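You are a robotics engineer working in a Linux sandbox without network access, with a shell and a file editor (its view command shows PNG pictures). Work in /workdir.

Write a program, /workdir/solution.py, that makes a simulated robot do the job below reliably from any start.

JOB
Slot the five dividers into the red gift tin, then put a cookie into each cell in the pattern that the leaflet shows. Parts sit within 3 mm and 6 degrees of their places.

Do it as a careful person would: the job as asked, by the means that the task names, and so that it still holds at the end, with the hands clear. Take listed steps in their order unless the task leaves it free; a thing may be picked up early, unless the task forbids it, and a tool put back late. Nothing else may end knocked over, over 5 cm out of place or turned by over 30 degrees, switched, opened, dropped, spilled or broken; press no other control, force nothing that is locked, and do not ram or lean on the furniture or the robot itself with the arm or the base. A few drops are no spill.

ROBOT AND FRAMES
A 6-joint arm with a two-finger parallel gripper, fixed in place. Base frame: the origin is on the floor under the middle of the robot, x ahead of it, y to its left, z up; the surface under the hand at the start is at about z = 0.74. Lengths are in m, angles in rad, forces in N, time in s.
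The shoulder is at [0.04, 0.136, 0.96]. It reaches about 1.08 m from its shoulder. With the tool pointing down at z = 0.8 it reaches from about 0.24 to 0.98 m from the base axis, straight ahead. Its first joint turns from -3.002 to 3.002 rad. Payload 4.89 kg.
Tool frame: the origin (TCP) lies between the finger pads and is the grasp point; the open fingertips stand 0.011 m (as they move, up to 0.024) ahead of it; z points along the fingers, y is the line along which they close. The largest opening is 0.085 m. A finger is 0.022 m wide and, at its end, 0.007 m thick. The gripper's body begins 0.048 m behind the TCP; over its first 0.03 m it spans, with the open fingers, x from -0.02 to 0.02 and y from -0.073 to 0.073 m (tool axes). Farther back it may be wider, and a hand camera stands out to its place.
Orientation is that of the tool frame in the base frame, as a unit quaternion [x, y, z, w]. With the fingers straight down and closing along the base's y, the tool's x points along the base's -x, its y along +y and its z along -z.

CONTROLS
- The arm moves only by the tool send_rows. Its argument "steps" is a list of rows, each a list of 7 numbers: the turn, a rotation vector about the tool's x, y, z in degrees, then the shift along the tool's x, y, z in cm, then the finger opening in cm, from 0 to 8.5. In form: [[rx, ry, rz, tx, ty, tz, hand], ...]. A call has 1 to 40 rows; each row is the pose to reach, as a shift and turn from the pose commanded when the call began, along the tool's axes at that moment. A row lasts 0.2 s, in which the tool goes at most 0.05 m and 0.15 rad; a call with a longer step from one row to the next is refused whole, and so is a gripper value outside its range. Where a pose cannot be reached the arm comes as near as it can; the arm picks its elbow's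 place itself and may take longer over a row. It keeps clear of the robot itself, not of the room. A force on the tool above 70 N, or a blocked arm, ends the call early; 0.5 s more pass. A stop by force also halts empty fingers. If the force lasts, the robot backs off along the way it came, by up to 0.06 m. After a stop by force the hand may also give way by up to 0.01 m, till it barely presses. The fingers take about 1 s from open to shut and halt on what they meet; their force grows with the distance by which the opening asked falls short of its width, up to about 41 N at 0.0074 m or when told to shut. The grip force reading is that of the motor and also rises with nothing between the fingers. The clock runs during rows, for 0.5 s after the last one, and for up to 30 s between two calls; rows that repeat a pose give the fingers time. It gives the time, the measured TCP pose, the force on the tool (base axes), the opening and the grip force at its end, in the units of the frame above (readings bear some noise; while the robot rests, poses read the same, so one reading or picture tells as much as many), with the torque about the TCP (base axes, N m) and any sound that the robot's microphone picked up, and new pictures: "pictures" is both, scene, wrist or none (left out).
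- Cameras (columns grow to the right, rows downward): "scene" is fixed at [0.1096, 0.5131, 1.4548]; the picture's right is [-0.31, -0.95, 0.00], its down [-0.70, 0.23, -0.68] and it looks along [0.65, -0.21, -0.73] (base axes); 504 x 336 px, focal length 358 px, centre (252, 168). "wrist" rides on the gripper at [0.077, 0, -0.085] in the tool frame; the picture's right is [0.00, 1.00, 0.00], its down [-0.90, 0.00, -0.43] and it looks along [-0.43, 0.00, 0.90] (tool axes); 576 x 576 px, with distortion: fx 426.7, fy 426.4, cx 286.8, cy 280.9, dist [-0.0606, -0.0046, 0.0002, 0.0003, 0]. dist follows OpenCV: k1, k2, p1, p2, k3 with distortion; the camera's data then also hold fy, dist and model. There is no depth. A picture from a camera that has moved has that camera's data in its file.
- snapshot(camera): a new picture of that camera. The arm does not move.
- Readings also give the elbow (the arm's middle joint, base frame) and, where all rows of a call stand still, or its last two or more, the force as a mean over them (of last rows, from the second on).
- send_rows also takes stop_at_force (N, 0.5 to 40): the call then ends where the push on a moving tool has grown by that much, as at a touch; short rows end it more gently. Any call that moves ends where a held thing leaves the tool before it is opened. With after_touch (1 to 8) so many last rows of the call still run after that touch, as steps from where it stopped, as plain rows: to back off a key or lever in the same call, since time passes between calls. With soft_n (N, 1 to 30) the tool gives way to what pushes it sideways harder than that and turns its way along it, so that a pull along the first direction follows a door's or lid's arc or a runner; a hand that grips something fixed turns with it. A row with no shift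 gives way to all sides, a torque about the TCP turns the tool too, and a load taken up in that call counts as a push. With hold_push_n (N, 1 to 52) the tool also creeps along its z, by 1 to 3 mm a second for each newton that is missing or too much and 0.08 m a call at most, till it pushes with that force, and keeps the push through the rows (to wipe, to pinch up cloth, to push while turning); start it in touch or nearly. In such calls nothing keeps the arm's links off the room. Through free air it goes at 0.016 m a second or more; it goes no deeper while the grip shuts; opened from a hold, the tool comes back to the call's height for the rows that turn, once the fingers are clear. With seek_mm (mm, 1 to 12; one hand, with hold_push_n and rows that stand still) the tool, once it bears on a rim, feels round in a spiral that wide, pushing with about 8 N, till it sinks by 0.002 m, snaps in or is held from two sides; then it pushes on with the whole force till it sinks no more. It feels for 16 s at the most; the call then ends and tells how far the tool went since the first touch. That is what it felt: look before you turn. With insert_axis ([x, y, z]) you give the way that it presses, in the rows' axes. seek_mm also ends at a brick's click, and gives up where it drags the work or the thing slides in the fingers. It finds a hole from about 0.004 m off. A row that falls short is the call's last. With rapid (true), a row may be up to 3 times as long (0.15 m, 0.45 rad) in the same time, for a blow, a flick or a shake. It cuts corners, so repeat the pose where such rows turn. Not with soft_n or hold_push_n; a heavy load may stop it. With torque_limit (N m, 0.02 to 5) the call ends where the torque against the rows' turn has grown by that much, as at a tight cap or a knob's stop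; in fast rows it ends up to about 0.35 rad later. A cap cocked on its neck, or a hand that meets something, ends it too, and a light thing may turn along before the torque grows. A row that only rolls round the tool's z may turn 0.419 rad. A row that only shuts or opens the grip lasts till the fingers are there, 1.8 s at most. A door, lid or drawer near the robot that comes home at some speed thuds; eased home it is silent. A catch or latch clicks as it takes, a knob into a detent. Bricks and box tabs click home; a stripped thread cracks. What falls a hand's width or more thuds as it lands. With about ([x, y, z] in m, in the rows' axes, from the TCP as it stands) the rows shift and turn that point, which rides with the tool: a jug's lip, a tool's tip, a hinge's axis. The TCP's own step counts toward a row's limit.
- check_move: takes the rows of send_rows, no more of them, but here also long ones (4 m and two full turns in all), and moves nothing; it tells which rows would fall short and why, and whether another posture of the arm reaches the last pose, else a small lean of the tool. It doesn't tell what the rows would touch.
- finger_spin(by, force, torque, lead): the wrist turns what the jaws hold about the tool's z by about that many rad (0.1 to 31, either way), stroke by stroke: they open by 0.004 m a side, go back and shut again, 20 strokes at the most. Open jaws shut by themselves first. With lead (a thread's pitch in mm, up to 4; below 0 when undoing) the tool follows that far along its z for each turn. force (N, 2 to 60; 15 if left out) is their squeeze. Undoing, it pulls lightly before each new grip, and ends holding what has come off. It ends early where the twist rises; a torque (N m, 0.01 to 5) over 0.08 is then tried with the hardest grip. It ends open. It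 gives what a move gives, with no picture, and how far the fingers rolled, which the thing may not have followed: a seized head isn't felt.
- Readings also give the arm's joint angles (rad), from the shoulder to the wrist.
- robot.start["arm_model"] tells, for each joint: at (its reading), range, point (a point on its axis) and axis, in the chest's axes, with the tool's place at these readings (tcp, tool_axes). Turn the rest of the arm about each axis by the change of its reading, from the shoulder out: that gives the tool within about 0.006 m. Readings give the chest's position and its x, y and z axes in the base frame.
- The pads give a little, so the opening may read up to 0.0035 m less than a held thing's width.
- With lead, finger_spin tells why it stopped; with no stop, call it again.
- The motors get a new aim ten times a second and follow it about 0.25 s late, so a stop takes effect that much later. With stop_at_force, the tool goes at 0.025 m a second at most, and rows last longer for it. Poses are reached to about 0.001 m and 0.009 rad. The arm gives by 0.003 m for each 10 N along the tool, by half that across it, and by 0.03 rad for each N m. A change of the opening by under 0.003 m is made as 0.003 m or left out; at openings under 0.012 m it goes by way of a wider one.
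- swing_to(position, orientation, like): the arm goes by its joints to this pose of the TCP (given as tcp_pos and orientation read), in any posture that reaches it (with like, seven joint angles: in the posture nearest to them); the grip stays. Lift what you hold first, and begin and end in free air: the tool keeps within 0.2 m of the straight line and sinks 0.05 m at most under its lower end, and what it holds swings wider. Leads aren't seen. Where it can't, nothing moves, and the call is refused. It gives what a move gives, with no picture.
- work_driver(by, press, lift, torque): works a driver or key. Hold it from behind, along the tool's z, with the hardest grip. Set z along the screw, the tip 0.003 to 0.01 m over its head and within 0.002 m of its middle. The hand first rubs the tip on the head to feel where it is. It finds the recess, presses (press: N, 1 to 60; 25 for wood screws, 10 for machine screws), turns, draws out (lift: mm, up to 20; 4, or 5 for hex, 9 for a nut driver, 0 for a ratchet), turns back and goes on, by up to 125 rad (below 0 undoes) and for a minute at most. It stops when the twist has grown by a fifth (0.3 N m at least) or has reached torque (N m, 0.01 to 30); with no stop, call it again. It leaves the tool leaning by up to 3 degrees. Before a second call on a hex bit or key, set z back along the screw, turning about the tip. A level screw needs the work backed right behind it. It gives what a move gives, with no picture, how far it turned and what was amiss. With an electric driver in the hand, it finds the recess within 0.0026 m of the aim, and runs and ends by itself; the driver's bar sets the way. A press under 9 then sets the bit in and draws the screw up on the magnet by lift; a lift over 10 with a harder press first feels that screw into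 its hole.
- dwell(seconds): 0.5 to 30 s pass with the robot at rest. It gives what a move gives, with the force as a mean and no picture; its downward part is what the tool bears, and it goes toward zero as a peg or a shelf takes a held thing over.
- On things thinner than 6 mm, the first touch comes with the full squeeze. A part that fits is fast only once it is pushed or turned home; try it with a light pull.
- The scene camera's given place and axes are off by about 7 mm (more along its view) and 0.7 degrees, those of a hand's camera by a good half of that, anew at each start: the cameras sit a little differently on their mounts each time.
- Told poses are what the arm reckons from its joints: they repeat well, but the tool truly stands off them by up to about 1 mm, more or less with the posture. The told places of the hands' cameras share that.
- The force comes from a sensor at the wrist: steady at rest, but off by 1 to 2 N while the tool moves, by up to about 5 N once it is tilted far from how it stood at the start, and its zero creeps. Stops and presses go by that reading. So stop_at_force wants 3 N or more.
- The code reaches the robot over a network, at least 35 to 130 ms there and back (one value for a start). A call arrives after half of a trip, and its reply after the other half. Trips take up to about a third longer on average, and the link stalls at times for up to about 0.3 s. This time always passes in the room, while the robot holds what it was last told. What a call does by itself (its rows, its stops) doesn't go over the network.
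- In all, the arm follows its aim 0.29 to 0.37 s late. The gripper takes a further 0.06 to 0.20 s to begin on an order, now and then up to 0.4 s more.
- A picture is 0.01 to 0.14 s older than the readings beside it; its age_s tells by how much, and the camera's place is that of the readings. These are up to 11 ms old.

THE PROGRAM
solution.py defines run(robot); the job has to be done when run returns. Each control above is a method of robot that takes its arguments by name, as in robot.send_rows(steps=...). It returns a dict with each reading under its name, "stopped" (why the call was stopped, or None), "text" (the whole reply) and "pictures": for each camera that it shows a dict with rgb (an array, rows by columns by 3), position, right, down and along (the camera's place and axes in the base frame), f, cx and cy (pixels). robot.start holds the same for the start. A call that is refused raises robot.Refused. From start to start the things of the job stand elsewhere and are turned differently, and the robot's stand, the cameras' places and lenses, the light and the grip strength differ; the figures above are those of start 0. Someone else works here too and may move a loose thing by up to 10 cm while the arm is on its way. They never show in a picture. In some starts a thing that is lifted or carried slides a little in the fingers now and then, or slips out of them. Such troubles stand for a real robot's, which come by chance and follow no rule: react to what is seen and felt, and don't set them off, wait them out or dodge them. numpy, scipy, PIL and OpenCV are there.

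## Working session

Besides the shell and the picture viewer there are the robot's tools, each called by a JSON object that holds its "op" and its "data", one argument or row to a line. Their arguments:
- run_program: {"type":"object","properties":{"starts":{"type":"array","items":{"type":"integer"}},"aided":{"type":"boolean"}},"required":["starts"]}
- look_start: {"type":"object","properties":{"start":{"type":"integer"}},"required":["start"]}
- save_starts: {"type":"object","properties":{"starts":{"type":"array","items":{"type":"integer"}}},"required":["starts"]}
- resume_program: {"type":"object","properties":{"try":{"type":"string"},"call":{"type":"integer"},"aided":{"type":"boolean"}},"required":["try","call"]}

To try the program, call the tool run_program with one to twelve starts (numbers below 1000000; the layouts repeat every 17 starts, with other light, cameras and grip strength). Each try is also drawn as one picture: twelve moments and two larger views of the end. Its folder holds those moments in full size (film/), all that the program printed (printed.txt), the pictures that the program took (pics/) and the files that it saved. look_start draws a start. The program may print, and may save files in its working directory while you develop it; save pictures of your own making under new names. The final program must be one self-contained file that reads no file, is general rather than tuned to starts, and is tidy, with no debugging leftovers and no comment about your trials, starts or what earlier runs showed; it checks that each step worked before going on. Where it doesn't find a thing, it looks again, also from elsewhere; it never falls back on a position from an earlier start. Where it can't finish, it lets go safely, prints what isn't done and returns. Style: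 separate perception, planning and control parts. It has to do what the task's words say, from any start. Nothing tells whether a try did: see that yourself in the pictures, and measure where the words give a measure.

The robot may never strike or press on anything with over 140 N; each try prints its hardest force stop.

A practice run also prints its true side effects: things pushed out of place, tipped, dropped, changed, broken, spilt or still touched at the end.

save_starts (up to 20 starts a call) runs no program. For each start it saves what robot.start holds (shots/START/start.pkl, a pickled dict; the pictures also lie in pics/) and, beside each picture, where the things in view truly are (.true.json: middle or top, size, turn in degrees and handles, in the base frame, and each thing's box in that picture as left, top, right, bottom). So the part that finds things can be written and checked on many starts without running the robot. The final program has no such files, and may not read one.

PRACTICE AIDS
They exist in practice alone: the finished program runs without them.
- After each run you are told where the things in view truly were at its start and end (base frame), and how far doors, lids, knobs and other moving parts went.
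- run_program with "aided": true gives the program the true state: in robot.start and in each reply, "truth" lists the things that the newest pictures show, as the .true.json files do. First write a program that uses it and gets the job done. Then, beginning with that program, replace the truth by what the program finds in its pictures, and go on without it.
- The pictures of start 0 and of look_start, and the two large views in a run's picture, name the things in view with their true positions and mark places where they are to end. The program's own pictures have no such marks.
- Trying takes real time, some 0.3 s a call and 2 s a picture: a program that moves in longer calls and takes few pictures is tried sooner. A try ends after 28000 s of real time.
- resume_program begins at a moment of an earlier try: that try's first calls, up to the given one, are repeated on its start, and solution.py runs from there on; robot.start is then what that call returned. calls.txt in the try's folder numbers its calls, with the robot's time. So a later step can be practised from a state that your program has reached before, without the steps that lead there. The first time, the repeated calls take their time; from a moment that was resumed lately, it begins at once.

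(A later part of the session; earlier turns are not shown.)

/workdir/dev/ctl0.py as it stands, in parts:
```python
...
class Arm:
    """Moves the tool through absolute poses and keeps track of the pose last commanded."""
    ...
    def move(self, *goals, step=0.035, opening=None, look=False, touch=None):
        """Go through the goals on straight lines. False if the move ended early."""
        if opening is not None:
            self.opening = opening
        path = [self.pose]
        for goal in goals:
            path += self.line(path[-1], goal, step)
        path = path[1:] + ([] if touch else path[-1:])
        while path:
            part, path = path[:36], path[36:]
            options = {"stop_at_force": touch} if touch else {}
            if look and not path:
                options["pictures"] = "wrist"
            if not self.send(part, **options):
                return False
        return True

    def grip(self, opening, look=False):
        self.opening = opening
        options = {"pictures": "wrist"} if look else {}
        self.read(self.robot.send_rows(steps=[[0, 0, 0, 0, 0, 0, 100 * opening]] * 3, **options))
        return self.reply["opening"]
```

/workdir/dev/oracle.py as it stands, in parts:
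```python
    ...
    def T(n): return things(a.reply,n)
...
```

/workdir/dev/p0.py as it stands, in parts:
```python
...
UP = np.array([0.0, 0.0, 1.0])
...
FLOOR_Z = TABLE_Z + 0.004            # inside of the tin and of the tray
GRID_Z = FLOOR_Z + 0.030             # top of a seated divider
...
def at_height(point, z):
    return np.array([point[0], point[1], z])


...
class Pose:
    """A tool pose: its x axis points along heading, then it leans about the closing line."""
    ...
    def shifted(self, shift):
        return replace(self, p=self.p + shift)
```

{"op": "run_program", "data": {
  "starts": [2,16,11,8],
  "aided": true
}}

```text
start 2: the program ran to its end; ended at 269 s after 125 calls; force stops 0; side effects: none; picture: runs/005_start2/film.png
truly, at the start (base frame, m): gift tin middle [0.734, 0.407, 0.752], turned -130.0 degrees; long divider middle [1.005, 0.181, 0.761], turned 45.0 degrees; short divider middle [0.909, 0.277, 0.761], turned 45.0 degrees; short divider middle [0.933, 0.253, 0.761], turned 45.0 degrees; short divider middle [0.957, 0.229, 0.761], turned 45.0 degrees; short divider middle [0.981, 0.205, 0.761], turned 45.0 degrees; pineapple tart middle [0.587, 0.576, 0.755], turned -115.0 degrees; pineapple tart middle [0.627, 0.532, 0.755], turned -146.0 degrees; pandan cookie middle [0.667, 0.647, 0.752], turned 51.0 degrees; pandan cookie middle [0.709, 0.602, 0.752], turned 6.0 degrees; chocolate cashew cookie middle [0.508, 0.504, 0.754], turned 104.0 degrees; chocolate cashew cookie middle [0.549, 0.46, 0.754], turned -162.0 degrees; strawberry cookie middle [0.627, 0.611, 0.752], turned 76.0 degrees; strawberry cookie middle [0.669, 0.567, 0.752], turned -129.0 degrees; snow cookie middle [0.548, 0.541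, 0.754], turned 121.0 degrees; snow cookie middle [0.587, 0.493, 0.754], turned -11.0 degrees
truly, at the end (base frame, m): gift tin middle [0.735, 0.407, 0.752], turned -130.0 degrees; long divider middle [0.735, 0.406, 0.759], turned 50.0 degrees; short divider middle [0.778, 0.457, 0.759], turned 140.0 degrees; short divider middle [0.749, 0.423, 0.759], turned 140.0 degrees; short divider middle [0.721, 0.39, 0.759], turned 140.0 degrees; short divider middle [0.692, 0.356, 0.759], turned 140.0 degrees; pineapple tart middle [0.695, 0.325, 0.755], turned -129.0 degrees; pineapple tart middle [0.775, 0.489, 0.755], turned -164.0 degrees; pandan cookie middle [0.724, 0.359, 0.752], turned 33.0 degrees; pandan cookie middle [0.747, 0.455, 0.752], turned -14.0 degrees; chocolate cashew cookie middle [0.752, 0.392, 0.754], turned 89.0 degrees; chocolate cashew cookie middle [0.718, 0.421, 0.754], turned -177.0 degrees; strawberry cookie middle [0.781, 0.426, 0.752], turned 58.0 degrees; strawberry cookie middle [0.689, 0.388, 0.752], turned -143.0 degrees; snow cookie middle [0.809, 0.46, 0.754], turned 103.0 degrees; snow cookie middle [0.661, 0.354, 0.754], turned -25.0 degrees
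div 0 lean 14.0 off 0 rolls 0.783956165024552 0.543765413746811
  held 0 [-0.1 -0.  -0.1]
  depth 0.2
   [0.734, 0.407, 0.759] 0
div 1 lean 0.0 off -0.02 rolls 0.6342980937349894 2.0547302487421564
  held 4 [ 0.7 -0.4 -2.1]
  depth 1.0
   [0.778, 0.457, 0.759] 0
div 2 lean 0.0 off -0.02 rolls 0.6652526128746896 2.080598046434295
  held 0 [ 0.3 -0.9  0.5]
  depth -0.2
   [0.749, 0.423, 0.759] 0
div 3 lean 0.0 off -0.02 rolls 0.6949067908553345 2.108691310985002
  held 0 [-0.2  0.3  0.1]
  depth -0.4
   [0.721, 0.39, 0.759] 0
div 4 lean 8.0 off -0.02 rolls 0.7508905832815118 2.182106297215896
  held 0 [-0.3 -0.3 -0.2]
  depth 0.0
   [0.692, 0.356, 0.759] 0
snow lean 0 0.0288 3.5 held 0 0.773 [ 0. -0.] end 0 [ 0. -0.]
strawberry lean 0 0.0292 7.3 held 1 0.773 [ 1. -0.] end 0 [ 1. -0.]
chocolate lean 0 0.0304 9.2 held 0 0.773 [-0. -1.] end 0 [-0. -1.]
pandan lean 0 0.03 6.8 held 1 0.772 [0. 0.] end 0 [0. 0.]
pineapple lean 0 0.0296 3.9 held 0 0.773 [-1. -0.] end 0 [-1. -0.]
snow lean 0 0.0296 5.0 held 0 0.772 [-0.  0.] end 0 [-0.  0.]
strawberry lean 0 0.0296 7.4 held 0 0.772 [-1.  0.] end 0 [-1.  0.]
chocolate lean 0 0.0304 9.2 held 0 0.773 [ 0. -0.] end 0 [ 0. -0.]
pandan lean 0 0.03 6.4 held 0 0.773 [ 1. -0.] end 0 [ 1. -0.]
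pineapple lean 0 0.0292 2.9 held 0 0.772 [1. 0.] end 0 [1. 0.]

start 16: the program ran to its end; ended at 254 s after 123 calls; force stops 0; side effects: none; picture: runs/005_start16/film.png
truly, at the start (base frame, m): gift tin middle [0.878, 0.431, 0.752], turned 137.0 degrees; long divider middle [1.005, 0.11, 0.761], turned 45.0 degrees; short divider middle [0.909, 0.206, 0.761], turned 45.0 degrees; short divider middle [0.933, 0.182, 0.761], turned 45.0 degrees; short divider middle [0.957, 0.158, 0.761], turned 45.0 degrees; short divider middle [0.981, 0.134, 0.761], turned 45.0 degrees; pineapple tart middle [0.605, 0.49, 0.755], turned -111.0 degrees; pineapple tart middle [0.649, 0.45, 0.755], turned -142.0 degrees; pandan cookie middle [0.68, 0.567, 0.752], turned 55.0 degrees; pandan cookie middle [0.726, 0.525, 0.752], turned 10.0 degrees; chocolate cashew cookie middle [0.532, 0.413, 0.754], turned 108.0 degrees; chocolate cashew cookie middle [0.576, 0.372, 0.754], turned -158.0 degrees; strawberry cookie middle [0.643, 0.528, 0.752], turned 80.0 degrees; strawberry cookie middle [0.688, 0.488, 0.752], turned -125.0 degrees; snow cookie middle [0.57, 0.453, 0.754], turned 125.0 degrees; snow cookie middle [0.611, 0.408, 0.754], turned -7.0 degrees
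truly, at the end (base frame, m): gift tin middle [0.879, 0.429, 0.752], turned 137.0 degrees; long divider middle [0.88, 0.429, 0.759], turned -43.0 degrees; short divider middle [0.928, 0.384, 0.759], turned 47.0 degrees; short divider middle [0.896, 0.414, 0.759], turned 47.0 degrees; short divider middle [0.863, 0.444, 0.759], turned 47.0 degrees; short divider middle [0.831, 0.473, 0.759], turned 47.0 degrees; pineapple tart middle [0.801, 0.472, 0.755], turned -128.0 degrees; pineapple tart middle [0.963, 0.384, 0.755], turned -162.0 degrees; pandan cookie middle [0.831, 0.442, 0.752], turned 46.0 degrees; pandan cookie middle [0.928, 0.415, 0.752], turned 0.0 degrees; chocolate cashew cookie middle [0.865, 0.414, 0.754], turned 95.0 degrees; chocolate cashew cookie middle [0.895, 0.445, 0.754], turned -162.0 degrees; strawberry cookie middle [0.897, 0.383, 0.752], turned 61.0 degrees; strawberry cookie middle [0.864, 0.476, 0.752], turned -136.0 degrees; snow cookie middle [0.928, 0.352, 0.754], turned 113.0 degrees; snow cookie middle [0.83, 0.505, 0.754], turned -8.0 degrees
div 0 lean -14.0 off 0 rolls 4.004394380180007 1.9873560626631133
  held 0 [-0.  -0.6 -0.3]
  depth -0.5
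tin_out 26.5 [-1.5 -0.2 -5.9] [0.5, 0.0, -0.3] 0.0147 None 
   [0.879, 0.431, 0.759] 0
div 1 lean 8.0 off -0.02 rolls 0.7461808502544455 0.576158262982303
  held 0 [-0.2 -1.2 -0.2]
  depth 0.0
   [0.927, 0.385, 0.759] 0
div 2 lean 8.0 off -0.02 rolls 0.7760012835801746 0.534675513468633
  held 0 [-0.2 -0.3  0.3]
  depth -0.4
tin_out 64.2 [-0.6  0.2 -5.9] [0.2, -0.1, -0.5] 0.0147 None 
   [0.896, 0.414, 0.759] 0
div 3 lean 0.0 off -0.02 rolls 0.7740734265969538 0.4708973140657351
rack_over 66.8 [ 1.6 -0.3  0.8] [-0.2, 0.1, 0.5] 0.0199 None 
rack_low 68.1 [ 1.6 -0.1  0.3] [0.1, 0.0, 0.0] 0.0199 None 
rack_at 69.7 [1.5 0.  0.1] [0.4, 0.1, 0.3] 0.0199 None 
  held 7 [-0.5 -1.9 -5.1]
  depth 20.0
   [0.863, 0.443, 0.774] 7
div 4 lean 8.0 off -0.02 rolls 0.8311434288757942 0.44417532821963857
  held 0 [ 0.4 -0.2  0.3]
  depth -0.1
tin_out 102.6 [ 0.6 -0.3 -5.9] [-0.2, 0.1, -1.0] 0.0147 None 
   [0.832, 0.475, 0.759] 0
snow lean 8 0.0296 5.5 held 1 0.773 [-0. -2.] end 0 [-0. -2.]
strawberry lean 8 0.0296 6.4 held 1 0.773 [ 0. -1.] end 0 [ 0. -1.]
chocolate lean 0 0.03 8.3 held 0 0.772 [0. 0.] end 0 [0. 0.]
pandan lean 0 0.03 8.3 held 1 0.774 [-1. -1.] end 0 [-1. -1.]
pineapple lean 0 0.0296 4.5 held 0 0.773 [ 1. -1.] end 0 [ 2. -1.]
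snow lean 8 0.0296 5.9 held 0 0.773 [ 0. -0.] end 0 [ 0. -0.]
strawberry lean 8 0.0296 6.6 held 0 0.772 [-0.  1.] end 0 [2. 1.]
chocolate lean 8 0.03 6.9 held 0 0.773 [ 1. -0.] end 0 [ 1. -0.]
pandan lean 14 0.0296 6.7 held 1 0.774 [2. 1.] end 0 [ 2. -0.]
pineapple lean 20 0.03 5.4 held 0 0.773 [1. 1.] end 0 [ 4. -1.]
final 252.9 [ 96.6 -75.  -50.4] [0.3, -0.4, 0.0] 0.0853 None 
final 253.9 [ 65.2 -48.2 -49.6] [0.8, -0.3, 0.0] 0.0853 None

start 11: the program ran to its end; ended at 281 s after 124 calls; force stops 0; side effects: none; picture: runs/005_start11/film.png
truly, at the start (base frame, m): gift tin middle [0.683, 0.581, 0.752], turned 36.0 degrees; long divider middle [0.899, 0.287, 0.761], turned 45.0 degrees; short divider middle [0.802, 0.383, 0.761], turned 45.0 degrees; short divider middle [0.826, 0.359, 0.761], turned 45.0 degrees; short divider middle [0.851, 0.335, 0.761], turned 45.0 degrees; short divider middle [0.875, 0.311, 0.761], turned 45.0 degrees; pineapple tart middle [0.541, 0.729, 0.755], turned -122.0 degrees; pineapple tart middle [0.576, 0.68, 0.755], turned -153.0 degrees; pandan cookie middle [0.629, 0.79, 0.752], turned 44.0 degrees; pandan cookie middle [0.666, 0.74, 0.752], turned -1.0 degrees; chocolate cashew cookie middle [0.454, 0.667, 0.754], turned 97.0 degrees; chocolate cashew cookie middle [0.489, 0.618, 0.754], turned -169.0 degrees; strawberry cookie middle [0.585, 0.759, 0.752], turned 69.0 degrees; strawberry cookie middle [0.622, 0.71, 0.752], turned -136.0 degrees; snow cookie middle [0.499, 0.699, 0.754], turned 114.0 degrees; snow cookie middle [0.531, 0.647, 0.754], turned -18.0 degrees
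truly, at the end (base frame, m): gift tin middle [0.683, 0.581, 0.752], turned 36.0 degrees; long divider middle [0.683, 0.581, 0.759], turned 36.0 degrees; short divider middle [0.63, 0.543, 0.759], turned 126.0 degrees; short divider middle [0.666, 0.567, 0.759], turned 126.0 degrees; short divider middle [0.701, 0.593, 0.759], turned 126.0 degrees; short divider middle [0.737, 0.619, 0.759], turned 126.0 degrees; pineapple tart middle [0.744, 0.65, 0.755], turned -131.0 degrees; pineapple tart middle [0.626, 0.511, 0.755], turned -169.0 degrees; pandan cookie middle [0.704, 0.625, 0.752], turned 43.0 degrees; pandan cookie middle [0.662, 0.537, 0.752], turned -13.0 degrees; chocolate cashew cookie middle [0.67, 0.599, 0.754], turned 84.0 degrees; chocolate cashew cookie middle [0.698, 0.563, 0.754], turned -179.0 degrees; strawberry cookie middle [0.634, 0.573, 0.752], turned 53.0 degrees; strawberry cookie middle [0.733, 0.589, 0.752], turned -148.0 degrees; snow cookie middle [0.599, 0.547, 0.754], turned 98.0 degrees; snow cookie middle [0.77, 0.614, 0.754], turned -33.0 degrees
div 0 lean 0.0 off 0 rolls 3.749267626189562 3.1774843228452583
  held 0 [-0.1 -0.2  0. ]
  depth 0.4
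   [0.683, 0.581, 0.759] 0
div 1 lean 0.0 off -0.02 rolls 0.481496525666563 1.6355643328438014
  held 0 [0.1 0.2 0.1]
  depth -0.6
   [0.63, 0.543, 0.759] 0
div 2 lean 0.0 off -0.02 rolls 0.5182515698014156 1.6320765071512113
  held 0 [ 0.8 -0.5  0.3]
  depth -0.3
   [0.666, 0.567, 0.759] 0
div 3 lean 0.0 off -0.02 rolls 0.5540105556095163 1.628946343064976
  held 0 [ 0.6 -0.5  0.1]
  depth -0.1
   [0.701, 0.593, 0.759] 0
div 4 lean 32.0 off 0.02 rolls 0.6622539250808583 1.7372376937005654
  held 0 [ 0.1 -0.7  0.4]
  depth -0.3
   [0.737, 0.619, 0.759] 0
ck_over 123.3 [ 0.2  0.4 -1.5] [0.2, -0.3, 0.4] 0.0419 None 
snow lean 0 0.0296 5.0 held 0 0.774 [-1. -0.] end 0 [ 0. -0.]
strawberry lean 8 0.0301 5.8 held 1 0.772 [-0. -0.] end 0 [-0. -0.]
chocolate lean 0 0.0301 5.1 held 1 0.772 [ 0. -0.] end 0 [ 0. -0.]
pandan lean 14 0.0301 5.2 held 1 0.772 [-0. -1.] end 0 [-1.  0.]
pineapple lean 8 0.0291 2.4 held 0 0.772 [-0. -1.] end 0 [ 3. -1.]
snow lean 8 0.0296 4.3 held 0 0.773 [-0. -1.] end 0 [ 3. -1.]
strawberry lean 0 0.0288 3.7 held 0 0.773 [1. 0.] end 0 [1. 0.]
chocolate lean 0 0.0296 5.7 held 1 0.772 [1. 0.] end 0 [2. 0.]
pandan lean 14 0.0291 4.3 held 0 0.773 [ 0. -0.] end 0 [ 1. -0.]
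pineapple lean 0 0.0296 4.1 held 0 0.773 [ 0. -0.] end 0 [ 1. -0.]

start 8: the program ran to its end; ended at 267 s after 124 calls; force stops 0; side effects: none; picture: runs/005_start8/film.png
truly, at the start (base frame, m): gift tin middle [0.867, 0.425, 0.752], turned -44.0 degrees; long divider middle [0.899, 0.216, 0.761], turned 45.0 degrees; short divider middle [0.802, 0.312, 0.761], turned 45.0 degrees; short divider middle [0.826, 0.288, 0.761], turned 45.0 degrees; short divider middle [0.851, 0.264, 0.761], turned 45.0 degrees; short divider middle [0.875, 0.24, 0.761], turned 45.0 degrees; pineapple tart middle [0.522, 0.546, 0.755], turned -92.0 degrees; pineapple tart middle [0.576, 0.522, 0.755], turned -123.0 degrees; pandan cookie middle [0.567, 0.643, 0.752], turned 74.0 degrees; pandan cookie middle [0.624, 0.619, 0.752], turned 29.0 degrees; chocolate cashew cookie middle [0.478, 0.449, 0.754], turned 127.0 degrees; chocolate cashew cookie middle [0.533, 0.425, 0.754], turned -139.0 degrees; strawberry cookie middle [0.545, 0.594, 0.752], turned 100.0 degrees; strawberry cookie middle [0.601, 0.571, 0.752], turned -106.0 degrees; snow cookie middle [0.5, 0.499, 0.754], turned 144.0 degrees; snow cookie middle [0.555, 0.47, 0.754], turned 13.0 degrees
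truly, at the end (base frame, m): gift tin middle [0.87, 0.425, 0.752], turned -44.0 degrees; long divider middle [0.87, 0.425, 0.759], turned 136.0 degrees; short divider middle [0.823, 0.471, 0.759], turned 46.0 degrees; short divider middle [0.855, 0.441, 0.759], turned 46.0 degrees; short divider middle [0.887, 0.409, 0.759], turned 46.0 degrees; short divider middle [0.919, 0.379, 0.759], turned 46.0 degrees; pineapple tart middle [0.948, 0.381, 0.755], turned -123.0 degrees; pineapple tart middle [0.791, 0.471, 0.755], turned -134.0 degrees; pandan cookie middle [0.918, 0.41, 0.752], turned 47.0 degrees; pandan cookie middle [0.823, 0.438, 0.752], turned 13.0 degrees; chocolate cashew cookie middle [0.886, 0.441, 0.754], turned 109.0 degrees; chocolate cashew cookie middle [0.854, 0.409, 0.754], turned -155.0 degrees; strawberry cookie middle [0.855, 0.471, 0.752], turned 89.0 degrees; strawberry cookie middle [0.887, 0.379, 0.752], turned -121.0 degrees; snow cookie middle [0.823, 0.503, 0.754], turned 133.0 degrees; snow cookie middle [0.918, 0.348, 0.754], turned -4.0 degrees
div 0 lean 8.0 off 0 rolls 3.803553019249998 5.140554820285283
  held 0 [ 1.  -0.6 -0. ]
  depth 0.2
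   [0.869, 0.424, 0.759] 0
div 1 lean 0.0 off -0.02 rolls 0.567956053878062 0.40811894234029733
  held 0 [0.2 0.1 0.9]
  depth -0.9
   [0.822, 0.471, 0.759] 0
div 2 lean 0.0 off -0.02 rolls 0.6041149984672465 0.45396803294452326
  held 0 [ 0.4  0.7 -0.1]
  depth -0.6
tin_out 65.8 [ 0.1 -1.1 -5.1] [-0.6, -0.1, 0.4] 0.0148 None 
   [0.854, 0.441, 0.759] 0
div 3 lean 0.0 off -0.02 rolls 0.6389396364513766 0.49848622193878744
  held 0 [ 0.  -0.6  0.5]
  depth 0.0
   [0.886, 0.41, 0.759] 0
div 4 lean 8.0 off -0.02 rolls 0.7011738690609639 0.5626099396100422
  held 0 [ 0.2 -0.1  0.5]
  depth 0.0
   [0.919, 0.379, 0.759] 0
snow lean 8 0.0293 5.1 held 0 0.773 [1. 1.] end 0 [1. 1.]
strawberry lean 8 0.0296 6.9 held 0 0.774 [ 1. -1.] end 0 [ 1. -1.]
chocolate lean 8 0.03 6.2 held 0 0.774 [ 0. -0.] end 0 [ 0. -0.]
pandan lean 14 0.0293 4.5 held 1 0.774 [ 1. -1.] end 0 [ 1. -1.]
pineapple lean 14 0.03 6.3 held 0 0.772 [0. 0.] end 0 [-1.  1.]
snow lean 8 0.03 5.9 held 0 0.773 [1. 0.] end 0 [0. 0.]
strawberry lean 0 0.03 6.6 held 1 0.772 [ 1. -0.] end 0 [1. 1.]
chocolate lean 0 0.03 8.4 held 1 0.774 [-0.  0.] end 0 [-0.  0.]
pandan lean 0 0.03 8.4 held 0 0.773 [ 0. -0.] end 0 [ 0. -1.]
pineapple lean 0 0.0293 3.0 held 0 0.773 [ 1. -0.] end 0 [-0.  1.]
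final 267.1 [ 23.5 -24.5   0.1] [-0.1, 0.2, 0.0] 0.0852 None
```

```bash
cd /workdir; cat > dev/lg.py <<'EOF'
import pickle,glob,cv2,numpy as np,json,os
from scipy.spatial.transform import Rotation as Rot
np.set_printoptions(precision=4,suppress=True,linewidth=220)
def load(run):
    L=pickle.load(open(run+'/log.pkl','rb'))
    for cam in('wrist','scene'):
        fs=sorted(glob.glob(f'{run}/pics/*_{cam}.png'),key=lambda f:int(os.path.basename(f).split('_')[0])); es=[e for e in L if cam in (e[2].get('pictures') or {})]
        assert len(fs)==len(es),(cam,len(fs),len(es))
        for f,e in zip(fs,es): e[2]['pictures'][cam]['file']=f
    return L
def full(d):
    e=dict(d); e['pictures']={k:dict(v,rgb=cv2.imread(v['file'])[:,:,::-1].copy()) for k,v in (d.get('pictures') or {}).items()}; return e
def sheet(ims,cols,out,sc=1.0,labels=None):
    o=[]
    for i,im in enumerate(ims):
        im=cv2.resize(np.ascontiguousarray(im[:,:,::-1]),None,fx=sc,fy=sc,interpolation=cv2.INTER_AREA if sc<1 else cv2.INTER_CUBIC)
        if labels: cv2.putText(im,str(labels[i]),(3,14),0,0.45,(0,255,255),1)
        o.append(im)
    h=max(i.shape[0] for i in o); w=max(i.shape[1] for i in o)
    o=[cv2.copyMakeBorder(i,0,h-i.shape[0],0,w-i.shape[1],0) for i in o]
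    while len(o)%cols: o.append(np.zeros_like(o[0]))
    cv2.imwrite(out,np.vstack([np.hstack(o[i:i+cols]) for i in range(0,len(o),cols)]))
EOF
python3 -c "
import sys; sys.path.insert(0,'dev')
from lg import *
for run in ['runs/005_start11','runs/005_start16']:
    L=load(run)
    for i,(n,k,d,t) in enumerate(L):
        if t=='ck_cell' and k.get('pictures'):
            R=Rot.from_quat(d['orientation']).as_matrix(); j=int(np.argmax([x['centre'][2] if 'divider' not in x['name'] else 0 for x in d['truth']]))
            a=d['truth'][j]; b=L[i+1][2]['truth'][j]; c=L[i+2][2]['truth'][j]
            dl=(np.array(c['centre'])-a['centre'])*1000; dl[2]=0
            print(a['name'][:6],'lean %.0f'%np.degrees(np.arcsin(R[2,0])),'shift tool xy',np.round(R.T@dl,1)[:2],'dyaw',c['yaw']-a['yaw'],'F',d['wrist_force'],L[i+1][2]['wrist_force'],d['opening'],L[i+1][2]['opening'],b['tilt'],np.round(1000*R.T@(np.array(a['centre'])-d['tcp_pos']),1),L[i+1][2].get('sound'))
        if t=='in' and 'stop_at_force' in k: print(d['wrist_force'],d['stopped'])
        if t=='final': print(d['joint angles'],d['stopped'],k['steps'][-1])
print(L[20][2].keys())
"
```

```text
[-0.3, -0.2, 1.1] stopped in row 9: the force on the tool changed by as much as was asked; the commanded pose now lies on the row's line, as far along as the tool got
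[-0.1, 0.5, 1.4] stopped in row 9: the force on the tool changed by as much as was asked; the commanded pose now lies on the row's line, as far along as the tool got
[0.1, -0.1, 1.6] stopped in row 9: the force on the tool changed by as much as was asked; the commanded pose now lies on the row's line, as far along as the tool got
[-0.4, -0.2, 1.4] stopped in row 9: the force on the tool changed by as much as was asked; the commanded pose now lies on the row's line, as far along as the tool got
[-0.4, 0.9, 1.6] stopped in row 9: the force on the tool changed by as much as was asked; the commanded pose now lies on the row's line, as far along as the tool got
snow c lean 0 shift tool xy [-0.9 -0.5] dyaw -1.0 F [-0.4, -0.1, 0.6] [-0.3, -0.1, 0.8] 0.0296 0.036 0 [ 1.3 -0.2 14.1] None
strawb lean 8 shift tool xy [0. 0.] dyaw -1.0 F [-0.6, -0.2, 0.7] [-0.5, -0.1, 0.5] 0.0301 0.0365 0 [ 0.2 -0.3 19.2] None
chocol lean 0 shift tool xy [0. 0.] dyaw 2.0 F [0.0, -0.1, 0.6] [-0.2, -0.1, 0.7] 0.0301 0.0365 0 [-0.2  0.1 15.5] None
pandan lean 14 shift tool xy [ 0.4 -1.4] dyaw -1.0 F [-0.8, 0.0, 1.0] [-0.9, 0.2, 0.6] 0.0301 0.0365 0 [-0.4  0.1 20.2] None
pineap lean 8 shift tool xy [0.8 2.9] dyaw 5.0 F [-1.2, 0.2, 0.7] [-1.0, 0.4, 0.8] 0.0291 0.0365 0 [ 0.1  0.4 16.3] None
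snow c lean 8 shift tool xy [0.8 2.9] dyaw 0.0 F [-0.6, 0.0, 0.6] [-0.4, 0.0, 0.5] 0.0296 0.036 0 [ 0.3 -0.1 16. ] None
strawb lean -0 shift tool xy [0. 0.] dyaw 3.0 F [-0.2, 0.0, 0.7] [-0.4, 0.0, 0.6] 0.0288 0.0355 0 [-0.7 -0.8 16.9] None
chocol lean -0 shift tool xy [-0.9 -0.5] dyaw -355.0 F [-0.3, -0.1, 0.3] [-0.2, -0.1, 0.6] 0.0296 0.0365 0 [-0.4  0.2 15.9] None
pandan lean 14 shift tool xy [0.3 1. ] dyaw 3.0 F [-1.0, 0.1, 0.3] [-1.0, 0.1, 0.4] 0.0291 0.036 0 [ 0.7 -0.2 19.7] None
pineap lean 0 shift tool xy [-0.9 -0.5] dyaw -1.0 F [-0.1, 0.1, 0.2] [-0.2, 0.1, 0.3] 0.0296 0.036 0 [-0.1  0.  14. ] None
[0.592, 0.899, 0.0, 0.883, 1.784, 1.569, -0.04] None [0.0436078959437959, 0.014169064303414351, -5.996434214049221, -6.106441980830419, 2.9021063195512156, -6.1984953291288605, 8.5]
[-1.5, -0.9, 8.9] None
[1.3, 0.5, 1.5] stopped in row 9: the force on the tool changed by as much as was asked; the commanded pose now lies on the row's line, as far along as the tool got
[-0.7, -1.3, 9.5] None
[1.0, 0.0, 1.0] stopped in row 7: the force on the tool changed by as much as was asked; the commanded pose now lies on the row's line, as far along as the tool got
[-1.4, -0.6, 8.9] None
snow c lean 8 shift tool xy [0. 0.] dyaw 1.0 F [-0.2, 0.2, -0.3] [-0.3, 0.2, 0.1] 0.0296 0.0359 0 [-0.6  1.  17. ] None
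strawb lean 8 shift tool xy [0. 0.] dyaw -5.0 F [-0.1, -0.2, 0.1] [0.2, 0.1, -0.2] 0.0296 0.0359 0 [-0.3  0.1 18.5] None
chocol lean 0 shift tool xy [0. 0.] dyaw 1.0 F [0.7, 0.0, 0.0] [0.7, 0.0, -0.1] 0.03 0.0363 0 [ 0.4 -0.4 16. ] None
pandan lean 0 shift tool xy [0. 0.] dyaw 6.0 F [0.2, 0.0, 0.2] [0.4, 0.1, -0.1] 0.03 0.0363 0 [ 0.3 -0.5 16.3] None
pineap lean 0 shift tool xy [-1.  -0.3] dyaw -2.0 F [0.1, 0.0, -0.1] [0.1, 0.0, 0.1] 0.0296 0.0357 0 [ 0.4 -0.6 14.3] None
snow c lean 8 shift tool xy [0. 0.] dyaw -1.0 F [0.1, 0.2, 0.2] [0.4, 0.7, -0.1] 0.0296 0.0357 0 [ 0.7  0.1 15.8] None
strawb lean 8 shift tool xy [0.5 1.9] dyaw 4.0 F [0.3, 0.1, 0.1] [-0.2, 0.6, 0.2] 0.0296 0.0359 0 [ 0.7  0.  18. ] None
chocol lean 8 shift tool xy [0. 0.] dyaw -3.0 F [0.6, -0.3, 0.2] [0.2, -0.1, -0.4] 0.03 0.0359 0 [ 1.   0.6 18. ] None
pandan lean 14 shift tool xy [-0.8  0.5] dyaw 5.0 F [-0.3, -0.4, 0.5] [-0.2, -0.1, 0.3] 0.0296 0.0359 0 [ 1.5  0.9 19.2] None
pineap lean 20 shift tool xy [-0.2  3.6] dyaw 0.0 F [-0.2, -0.4, 0.2] [0.1, -0.2, 0.5] 0.03 0.0359 0 [ 2.   0.9 18.5] None
[0.225, 1.424, 0.0, 0.024, 1.578, 1.349, 2.112] None [4.09348232420634, -28.62257376793368, -77.8455903665428, 3.7553443675833638, -14.637138151390051, -4.988344154696144, 8.5]
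[0.223, 1.412, 0.0, 0.044, 1.576, 1.339, 2.046] None [-34.565283543549214, 3.3500616260094747, 110.61468847898378, 3.80547729589361, -7.919004438960875, -4.212152654810675, 8.5]
dict_keys(['stopped', 'time_s', 'tcp_pos', 'orientation', 'wrist_force', 'mean force', 'torque', 'opening', 'finger_force', 'joint angles', 'elbow', "joints allow a turn about the tool's z of", 'chest position', 'chest axes', 'truth', 'pictures'])
```

```bash
cd /workdir; python3 -c "
import sys; sys.path.insert(0,'dev')
from lg import *
for run in ['runs/005_start11','runs/005_start16']:
    L=load(run); print([i for i,(n,k,d,t) in enumerate(L) if t=='ck_cell' and k.get('pictures')])
"
cat > solution.py <<'EOF'
import numpy as np
def run(robot):
    S=robot.start
    j=int(np.argmax([x['centre'][2] if 'divider' not in x['name'] else 0 for x in S['truth']]))
    print(S['truth'][j]['centre'],S['opening'])
    for o in (3.0,3.3,3.6):
        d=robot.send_rows(steps=[[0,0,0,0,0,0,o]]*3)
        print(o,d['opening'],d['finger_force'],d['truth'][j]['centre'],d['truth'][j]['tilt'])
EOF
```

```text
[58, 65, 72, 79, 86, 93, 100, 107, 114, 121]
[56, 63, 70, 77, 84, 91, 98, 105, 112, 119]
```

{"op": "resume_program", "data": {
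  "try": "runs/005_start11",
  "call": 86,
  "aided": true
}}

```text
start 11: the program ran to its end; ended at 201 s after 3 calls; force stops 0; side effects: none; picture: runs/006_start11/film.png
truly, at the start (base frame, m): gift tin middle [0.683, 0.581, 0.752], turned 36.0 degrees; long divider middle [0.899, 0.287, 0.761], turned 45.0 degrees; short divider middle [0.802, 0.383, 0.761], turned 45.0 degrees; short divider middle [0.826, 0.359, 0.761], turned 45.0 degrees; short divider middle [0.851, 0.335, 0.761], turned 45.0 degrees; short divider middle [0.875, 0.311, 0.761], turned 45.0 degrees; pineapple tart middle [0.541, 0.729, 0.755], turned -122.0 degrees; pineapple tart middle [0.576, 0.68, 0.755], turned -153.0 degrees; pandan cookie middle [0.629, 0.79, 0.752], turned 44.0 degrees; pandan cookie middle [0.666, 0.74, 0.752], turned -1.0 degrees; chocolate cashew cookie middle [0.454, 0.667, 0.754], turned 97.0 degrees; chocolate cashew cookie middle [0.489, 0.618, 0.754], turned -169.0 degrees; strawberry cookie middle [0.585, 0.759, 0.752], turned 69.0 degrees; strawberry cookie middle [0.622, 0.71, 0.752], turned -136.0 degrees; snow cookie middle [0.499, 0.699, 0.754], turned 114.0 degrees; snow cookie middle [0.531, 0.647, 0.754], turned -18.0 degrees
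truly, at the end (base frame, m): gift tin middle [0.683, 0.581, 0.752], turned 36.0 degrees; long divider middle [0.683, 0.581, 0.759], turned 36.0 degrees; short divider middle [0.63, 0.543, 0.759], turned 126.0 degrees; short divider middle [0.666, 0.567, 0.759], turned 126.0 degrees; short divider middle [0.701, 0.593, 0.759], turned 126.0 degrees; short divider middle [0.737, 0.619, 0.759], turned 126.0 degrees; pineapple tart middle [0.744, 0.65, 0.755], turned -131.0 degrees; pineapple tart middle [0.576, 0.68, 0.755], turned -153.0 degrees; pandan cookie middle [0.704, 0.625, 0.752], turned 43.0 degrees; pandan cookie middle [0.666, 0.74, 0.752], turned -1.0 degrees; chocolate cashew cookie middle [0.67, 0.599, 0.754], turned 84.0 degrees; chocolate cashew cookie middle [0.489, 0.618, 0.754], turned -169.0 degrees; strawberry cookie middle [0.634, 0.573, 0.752], turned 53.0 degrees; strawberry cookie middle [0.622, 0.711, 0.752], turned -136.0 degrees; snow cookie middle [0.599, 0.547, 0.754], turned 98.0 degrees; snow cookie middle [0.531, 0.647, 0.754], turned -18.0 degrees
[0.741, 0.65, 0.783] 0.0291
3.0 0.0291 2.4 [0.741, 0.65, 0.783] 0
3.3 0.0336 0.0 [0.744, 0.65, 0.755] 0
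3.6 0.0365 0.0 [0.744, 0.65, 0.755] 0
```

{"op": "resume_program", "data": {
  "try": "runs/005_start16",
  "call": 119,
  "aided": true
}}

```text
start 16: the program ran to its end; ended at 253 s after 3 calls; force stops 0; side effects: none; picture: runs/007_start16/film.png
truly, at the start (base frame, m): gift tin middle [0.878, 0.431, 0.752], turned 137.0 degrees; long divider middle [1.005, 0.11, 0.761], turned 45.0 degrees; short divider middle [0.909, 0.206, 0.761], turned 45.0 degrees; short divider middle [0.933, 0.182, 0.761], turned 45.0 degrees; short divider middle [0.957, 0.158, 0.761], turned 45.0 degrees; short divider middle [0.981, 0.134, 0.761], turned 45.0 degrees; pineapple tart middle [0.605, 0.49, 0.755], turned -111.0 degrees; pineapple tart middle [0.649, 0.45, 0.755], turned -142.0 degrees; pandan cookie middle [0.68, 0.567, 0.752], turned 55.0 degrees; pandan cookie middle [0.726, 0.525, 0.752], turned 10.0 degrees; chocolate cashew cookie middle [0.532, 0.413, 0.754], turned 108.0 degrees; chocolate cashew cookie middle [0.576, 0.372, 0.754], turned -158.0 degrees; strawberry cookie middle [0.643, 0.528, 0.752], turned 80.0 degrees; strawberry cookie middle [0.688, 0.488, 0.752], turned -125.0 degrees; snow cookie middle [0.57, 0.453, 0.754], turned 125.0 degrees; snow cookie middle [0.611, 0.408, 0.754], turned -7.0 degrees
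truly, at the end (base frame, m): gift tin middle [0.879, 0.429, 0.752], turned 137.0 degrees; long divider middle [0.88, 0.429, 0.759], turned -43.0 degrees; short divider middle [0.928, 0.384, 0.759], turned 47.0 degrees; short divider middle [0.896, 0.414, 0.759], turned 47.0 degrees; short divider middle [0.863, 0.444, 0.759], turned 47.0 degrees; short divider middle [0.831, 0.473, 0.759], turned 47.0 degrees; pineapple tart middle [0.801, 0.472, 0.755], turned -128.0 degrees; pineapple tart middle [0.963, 0.384, 0.755], turned -162.0 degrees; pandan cookie middle [0.831, 0.442, 0.752], turned 46.0 degrees; pandan cookie middle [0.928, 0.415, 0.752], turned 0.0 degrees; chocolate cashew cookie middle [0.865, 0.414, 0.754], turned 95.0 degrees; chocolate cashew cookie middle [0.895, 0.445, 0.754], turned -162.0 degrees; strawberry cookie middle [0.897, 0.383, 0.752], turned 61.0 degrees; strawberry cookie middle [0.864, 0.476, 0.752], turned -136.0 degrees; snow cookie middle [0.928, 0.352, 0.754], turned 113.0 degrees; snow cookie middle [0.83, 0.505, 0.754], turned -8.0 degrees
[0.96, 0.386, 0.783] 0.03
3.0 0.03 5.4 [0.96, 0.386, 0.783] 0
3.3 0.0332 0.1 [0.963, 0.384, 0.755] 0
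3.6 0.0359 0.0 [0.963, 0.384, 0.755] 0
```

```bash
cd /workdir; cat > dev/exp1.py <<'EOF'
def tip_pose(pt,h,a,ahead):
    P=Pose(np.array(pt,float),h,a); return P.shifted(-ahead*P.R[:,2])
def run(robot):
    a=Arm(robot); S=robot.start; rc=a.reach
    idx=[i for i,t in enumerate(S['truth']) if 'divider' not in t['name'] and 'tin' not in t['name']]
    c=np.mean([S['truth'][i]['centre'] for i in idx],0); az=np.arctan2(c[1],c[0])
    a.move(Pose(at_height(c,0.86),az+1.,0),opening=0.042)
    home={i:np.array(S['truth'][i]['centre']) for i in idx}
    variants=[('a',0.027,[0.036],0.003),('b',0.027,[0.0305,0.034],0.003),('c',0.025,[0.036],0.003),('d',0.027,[0.045],0.003),('e',0.027,[0.036],0.007),('f',0.028,[0.0311,0.0345],0.003)]
    for name,shut,opens,tip in variants:
      for ln in np.radians([0,14]):
        out=[]
        for i in idx:
            lo=0.011*abs(np.sin(ln)); h=az+0.5+0.07*(i-5)
            G=tip_pose(at_height(a.reply['truth'][i]['centre'],FLOOR_Z+tip+lo),h,ln,0.022)
            a.move(G.shifted(.03*UP),G,opening=0.042); a.grip(shut); f=a.reply['finger_force']
            P=tip_pose(at_height(home[i],GRID_Z+0.002+lo),h,ln,0.022)
            a.move(P,step=0.015); b=np.array(a.reply['truth'][i]['centre']); n=0
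            for o in opens:
                a.grip(o); n+=1
                if a.reply['truth'][i]['centre'][2]<0.76: break
            e=np.array(a.reply['truth'][i]['centre'])-b; e[2]=0
            sh=1000*a.R.T@e
            out.append('%+.0f,%+.0f/%d%s'%(sh[0],sh[1],n,'!' if b[2]<0.765 else ''))
        print(name,round(np.degrees(ln)),' '.join(out),'f',f)
EOF
cat dev/p0.py dev/ctl0.py dev/exp1.py > solution.py
```

```text
(no output)
```

{"op": "run_program", "data": {
  "starts": [9],
  "aided": true
}}

```text
start 9: the program crashed; ended at 379 s after 231 calls; force stops 0; side effects: gt choc broken; gt snow broken; picture: runs/008_start9/film.png
truly, at the start (base frame, m): gift tin middle [0.746, 0.272, 0.752], turned 46.0 degrees; long divider middle [0.934, 0.11, 0.761], turned 45.0 degrees; short divider middle [0.838, 0.206, 0.761], turned 45.0 degrees; short divider middle [0.862, 0.182, 0.761], turned 45.0 degrees; short divider middle [0.886, 0.158, 0.761], turned 45.0 degrees; short divider middle [0.91, 0.134, 0.761], turned 45.0 degrees; pineapple tart middle [0.56, 0.43, 0.755], turned -106.0 degrees; pineapple tart middle [0.606, 0.393, 0.755], turned -137.0 degrees; pandan cookie middle [0.627, 0.513, 0.752], turned 60.0 degrees; pandan cookie middle [0.676, 0.475, 0.752], turned 15.0 degrees; chocolate cashew cookie middle [0.492, 0.347, 0.754], turned 113.0 degrees; chocolate cashew cookie middle [0.54, 0.309, 0.754], turned -154.0 degrees; strawberry cookie middle [0.594, 0.471, 0.752], turned 85.0 degrees; strawberry cookie middle [0.643, 0.435, 0.752], turned -120.0 degrees; snow cookie middle [0.527, 0.39, 0.754], turned 130.0 degrees; snow cookie middle [0.573, 0.348, 0.754], turned -2.0 degrees
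truly, at the end (base frame, m): gift tin middle [0.746, 0.272, 0.752], turned 46.0 degrees; long divider middle [0.934, 0.11, 0.761], turned 45.0 degrees; short divider middle [0.838, 0.206, 0.761], turned 45.0 degrees; short divider middle [0.862, 0.182, 0.761], turned 45.0 degrees; short divider middle [0.886, 0.158, 0.761], turned 45.0 degrees; short divider middle [0.91, 0.134, 0.761], turned 45.0 degrees; pineapple tart middle [0.562, 0.43, 0.755], turned -112.0 degrees; pineapple tart middle [0.607, 0.396, 0.755], turned -138.0 degrees; pandan cookie middle [0.627, 0.512, 0.752], turned 44.0 degrees; pandan cookie middle [0.676, 0.475, 0.752], turned 17.0 degrees; chocolate cashew cookie middle [0.492, 0.346, 0.754], turned 114.0 degrees; chocolate cashew cookie middle [10.465, -2.333, -59.99], turned -155.0 degrees; strawberry cookie middle [0.594, 0.472, 0.752], turned 88.0 degrees; strawberry cookie middle [0.643, 0.435, 0.752], turned -119.0 degrees; snow cookie middle [0.527, 0.39, 0.754], turned 126.0 degrees; snow cookie middle [13.294, -5.162, -59.99], turned -3.0 degrees
a 0 -1,+1/1 -1,-2/1 -0,-1/1 +0,+0/1 +0,+0/1 +1,+1/1 +0,+0/1 +0,+0/1 +0,+0/1 +0,+0/1 f 6.7
a 14 +2,-4/1 +1,+4/1 +0,+0/1 -0,-1/1 -0,-1/1 +0,+0/1 +0,+0/1 -0,+1/1 +1,+0/1 +0,+0/1 f 6.7
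b 0 -0,-1/1 +0,-3/1 +0,+0/2 +0,+0/2 +0,+0/1! +0,+0/2 +0,+0/1 +0,+0/1 -0,+2/1 +0,+0/1 f 10.2
b 14 +2,-4/1 +0,+0/1 -0,-1/2 -1,-1/2 -1,+0/1 +0,+0/2 +0,+0/2 -0,+1/1 +0,+0/1 +0,-1/2 f 9.9
c 0 +0,+0/1 +0,-3/1 +0,+0/1 -1,+2/1 +0,+0/1 +0,+0/1! +0,+0/1 -1,-1/1 +0,+0/1 +0,+0/1! f 0.0
Traceback (most recent call last):
  File "solution.py", line 180, in run
    a.move(G.shifted(.03*UP),G,opening=0.042); a.grip(shut); f=a.reply['finger_force']
    ~~~~~~^^^^^^^^^^^^^^^^^^^^^^^^^^^^^^^^^^^
  File "solution.py", line 156, in move
    if not self.send(part, **options):
           ~~~~~~~~~^^^^^^^^^^^^^^^^^
  File "solution.py", line 131, in send
    self.read(self.robot.send_rows(steps=np.array(rows).tolist(), **options))
              ~~~~~~~~~~~~~~~~~~~~^^^^^^^^^^^^^^^^^^^^^^^^^^^^^^^^^^^^^^^^^^
Refused: 150.13176589127207 is not a number from -150 to 150
```

```bash
cd /workdir; cat > dev/exp1.py <<'EOF'
def tip_pose(pt,h,a,ahead):
    P=Pose(np.array(pt,float),h,a); return P.shifted(-ahead*P.R[:,2])
def run(robot):
    a=Arm(robot); S=robot.start; rc=a.reach
    idx=[i for i,t in enumerate(S['truth']) if 'pine' in t['name'] or 'snow' in t['name']]
    c=np.mean([S['truth'][i]['centre'] for i in idx],0); az=np.arctan2(c[1],c[0])
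    a.move(Pose(at_height(c,0.86),az+1.,0),opening=0.042)
    home={i:np.array(S['truth'][i]['centre']) for i in idx}
    H=GRID_Z+0.002
    variants=[('base',0.0275,[0.036],0.003,H),('wide',0.0275,[0.046],0.003,H),('tip6',0.0275,[0.036],0.006,H),('tip8',0.0275,[0.036],0.008,H),('low',0.0275,[0.036],0.003,FLOOR_Z+0.008),('tip1',0.0275,[0.036],0.0015,H),('small',0.0275,[0.031,0.0345],0.006,H)]
    for name,shut,opens,tip,H in variants:
      for ln in np.radians([0,14]):
        out=[]; fs=[]
        for i in idx:
          for rep in range(3):
            lo=0.011*abs(np.sin(ln)); h=az+0.5+0.25*rep
            if a.reply['truth'][i]['centre'][2]<0.7: continue
            G=tip_pose(at_height(a.reply['truth'][i]['centre'],FLOOR_Z+tip+lo),h,ln,0.022)
            a.move(G.shifted(.03*UP),G,opening=0.042); a.grip(shut); fs.append(a.reply['finger_force'])
            P=tip_pose(at_height(home[i],H+lo),h,ln,0.022)
            a.move(P,step=0.015); b=np.array(a.reply['truth'][i]['centre']); n=0
            for o in opens:
                a.grip(o); n+=1
                if a.reply['truth'][i]['centre'][2]<0.757: break
            e=np.array(a.reply['truth'][i]['centre'])-b; e[2]=0
            sh=1000*a.R.T@e
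            out.append('%d%s'%(round(sh[1]),'!' if b[2]<0.757 else ''))
          out.append('|')
        print(name,round(np.degrees(ln)),' '.join(out),'f',min(fs),max(fs))
EOF
cat dev/p0.py dev/ctl0.py dev/exp1.py > solution.py
```

```text
(no output)
```

{"op": "run_program", "data": {
  "starts": [9],
  "aided": true
}}

```text
start 9: the program ran to its end; ended at 418 s after 253 calls; force stops 0; side effects: gt tart broken; gt tart broken; gt snow broken; gt snow broken; picture: runs/009_start9/film.png
truly, at the start (base frame, m): gift tin middle [0.746, 0.272, 0.752], turned 46.0 degrees; long divider middle [0.934, 0.11, 0.761], turned 45.0 degrees; short divider middle [0.838, 0.206, 0.761], turned 45.0 degrees; short divider middle [0.862, 0.182, 0.761], turned 45.0 degrees; short divider middle [0.886, 0.158, 0.761], turned 45.0 degrees; short divider middle [0.91, 0.134, 0.761], turned 45.0 degrees; pineapple tart middle [0.56, 0.43, 0.755], turned -106.0 degrees; pineapple tart middle [0.606, 0.393, 0.755], turned -137.0 degrees; pandan cookie middle [0.627, 0.513, 0.752], turned 60.0 degrees; pandan cookie middle [0.676, 0.475, 0.752], turned 15.0 degrees; chocolate cashew cookie middle [0.492, 0.347, 0.754], turned 113.0 degrees; chocolate cashew cookie middle [0.54, 0.309, 0.754], turned -154.0 degrees; strawberry cookie middle [0.594, 0.471, 0.752], turned 85.0 degrees; strawberry cookie middle [0.643, 0.435, 0.752], turned -120.0 degrees; snow cookie middle [0.527, 0.39, 0.754], turned 130.0 degrees; snow cookie middle [0.573, 0.348, 0.754], turned -2.0 degrees
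truly, at the end (base frame, m): gift tin middle [0.746, 0.272, 0.752], turned 46.0 degrees; long divider middle [0.934, 0.11, 0.761], turned 45.0 degrees; short divider middle [0.838, 0.206, 0.761], turned 45.0 degrees; short divider middle [0.862, 0.182, 0.761], turned 45.0 degrees; short divider middle [0.886, 0.158, 0.761], turned 45.0 degrees; short divider middle [0.91, 0.134, 0.761], turned 45.0 degrees; pineapple tart middle [6.93, 1.202, -59.989], turned -115.0 degrees; pineapple tart middle [0.612, 0.393, 0.755], turned -133.0 degrees; pandan cookie middle [0.627, 0.513, 0.752], turned 60.0 degrees; pandan cookie middle [0.676, 0.475, 0.752], turned 15.0 degrees; chocolate cashew cookie middle [0.493, 0.347, 0.754], turned 113.0 degrees; strawberry cookie middle [0.594, 0.471, 0.752], turned 85.0 degrees; strawberry cookie middle [0.643, 0.435, 0.752], turned -120.0 degrees; snow cookie middle [12.587, -4.455, -59.99], turned 120.0 degrees; snow cookie middle [13.294, -5.162, -59.99], turned 3.0 degrees; cookie sheet middle [0.584, 0.411, 0.744], turned -39.0 degrees
base 0 1 0 2 | 0 0 0 | 0 0 0 | -1 0 0! | f 0.0 5.2
base 14 -6 3 -6 | -8 5 -7 | 0 -3 0 | | f 4.0 7.9
wide 0 0 0 0! | 0 0 0 | -1 0 0! | | f 0.0 5.4
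wide 14 | 4 5 -2 | | | f 3.9 5.0
tip6 0 | 0 2 0 | | | f 4.2 8.9
tip6 14 | 0 -2 0 | | | f 4.5 9.4
tip8 0 | 6 -6 0! | | | f 5.2 8.8
tip8 14 | 0 0! 0 | | | f 0.5 3.0
low 0 | 0 0! 0 | | | f 0.7 5.9
low 14 | 0 0 1 | | | f 2.6 7.9
tip1 0 | -2 -1 -1 | | | f 2.4 5.0
tip1 14 | -3 0 -4 | | | f 3.3 5.1
small 0 | -4 0 0 | | | f 3.5 5.4
small 14 | 5 -6 6 | | | f 5.3 9.5
```

```bash
cd /workdir; ls runs/009_start9/film; python3 -c "
import cv2,glob,numpy as np
fs=sorted(glob.glob('runs/009_start9/film/*'))
im=cv2.imread('runs/009_start9/film.png'); cv2.imwrite('v/a.png',im[600:])
"
cat > dev/exp1.py <<'EOF'
def tip_pose(pt,h,a,ahead):
    P=Pose(np.array(pt,float),h,a); return P.shifted(-ahead*P.R[:,2])
def run(robot):
    a=Arm(robot); S=robot.start; rc=a.reach
    cks=[t for t in S['truth'] if 'divider' not in t['name'] and 'tin' not in t['name']]
    c=np.mean([t['centre'] for t in cks],0); az=np.arctan2(c[1],c[0])
    a.move(Pose(at_height(c,0.86),az+1.,0),opening=0.042)
    def now(ck):
        return min([t for t in a.reply['truth'] if t['name']==ck['name']],key=lambda t:np.linalg.norm(np.array(t['centre'])-ck['centre']))
    for ck in cks[::2]+cks[1::2]:
        out=[]
        first=cks.index(ck)%2==0
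        a.move(tip_pose(at_height(ck['centre'],FLOOR_Z+0.04),az+0.5,0,0.022),opening=0.042)
        for rep in range(12):
            h=az+0.5+(0.125*rep if first else 0)
            G=tip_pose(at_height(now(ck)['centre'],FLOOR_Z+0.003),h,0,0.022)
            a.move(G,step=0.015,opening=0.042); ask=0.0275 if first else 0.029-0.0005*rep
            o=a.grip(ask); f=a.reply['finger_force']
            gone=np.linalg.norm(np.array(now(ck)['centre'])-ck['centre'])>0.02
            out.append('%s%.1f:%.1f'%('' if first else '%.1f>'%(ask*1000),o*1000,f)+('X'+str(a.reply.get('sound')) if gone else ''))
            if gone: break
            a.grip(0.042)
        print(ck['name'][:5],' '.join(out))
        a.move(G.shifted(0.04*UP),opening=0.042)
EOF
cat dev/p0.py dev/ctl0.py dev/exp1.py > solution.py
```

```text
00_0s.png
01_25s.png
02_48s.png
03_73s.png
04_96s.png
05_119s.png
06_142s.png
07_178s.png
08_220s.png
09_274s.png
10_343s.png
11_418s.png
```

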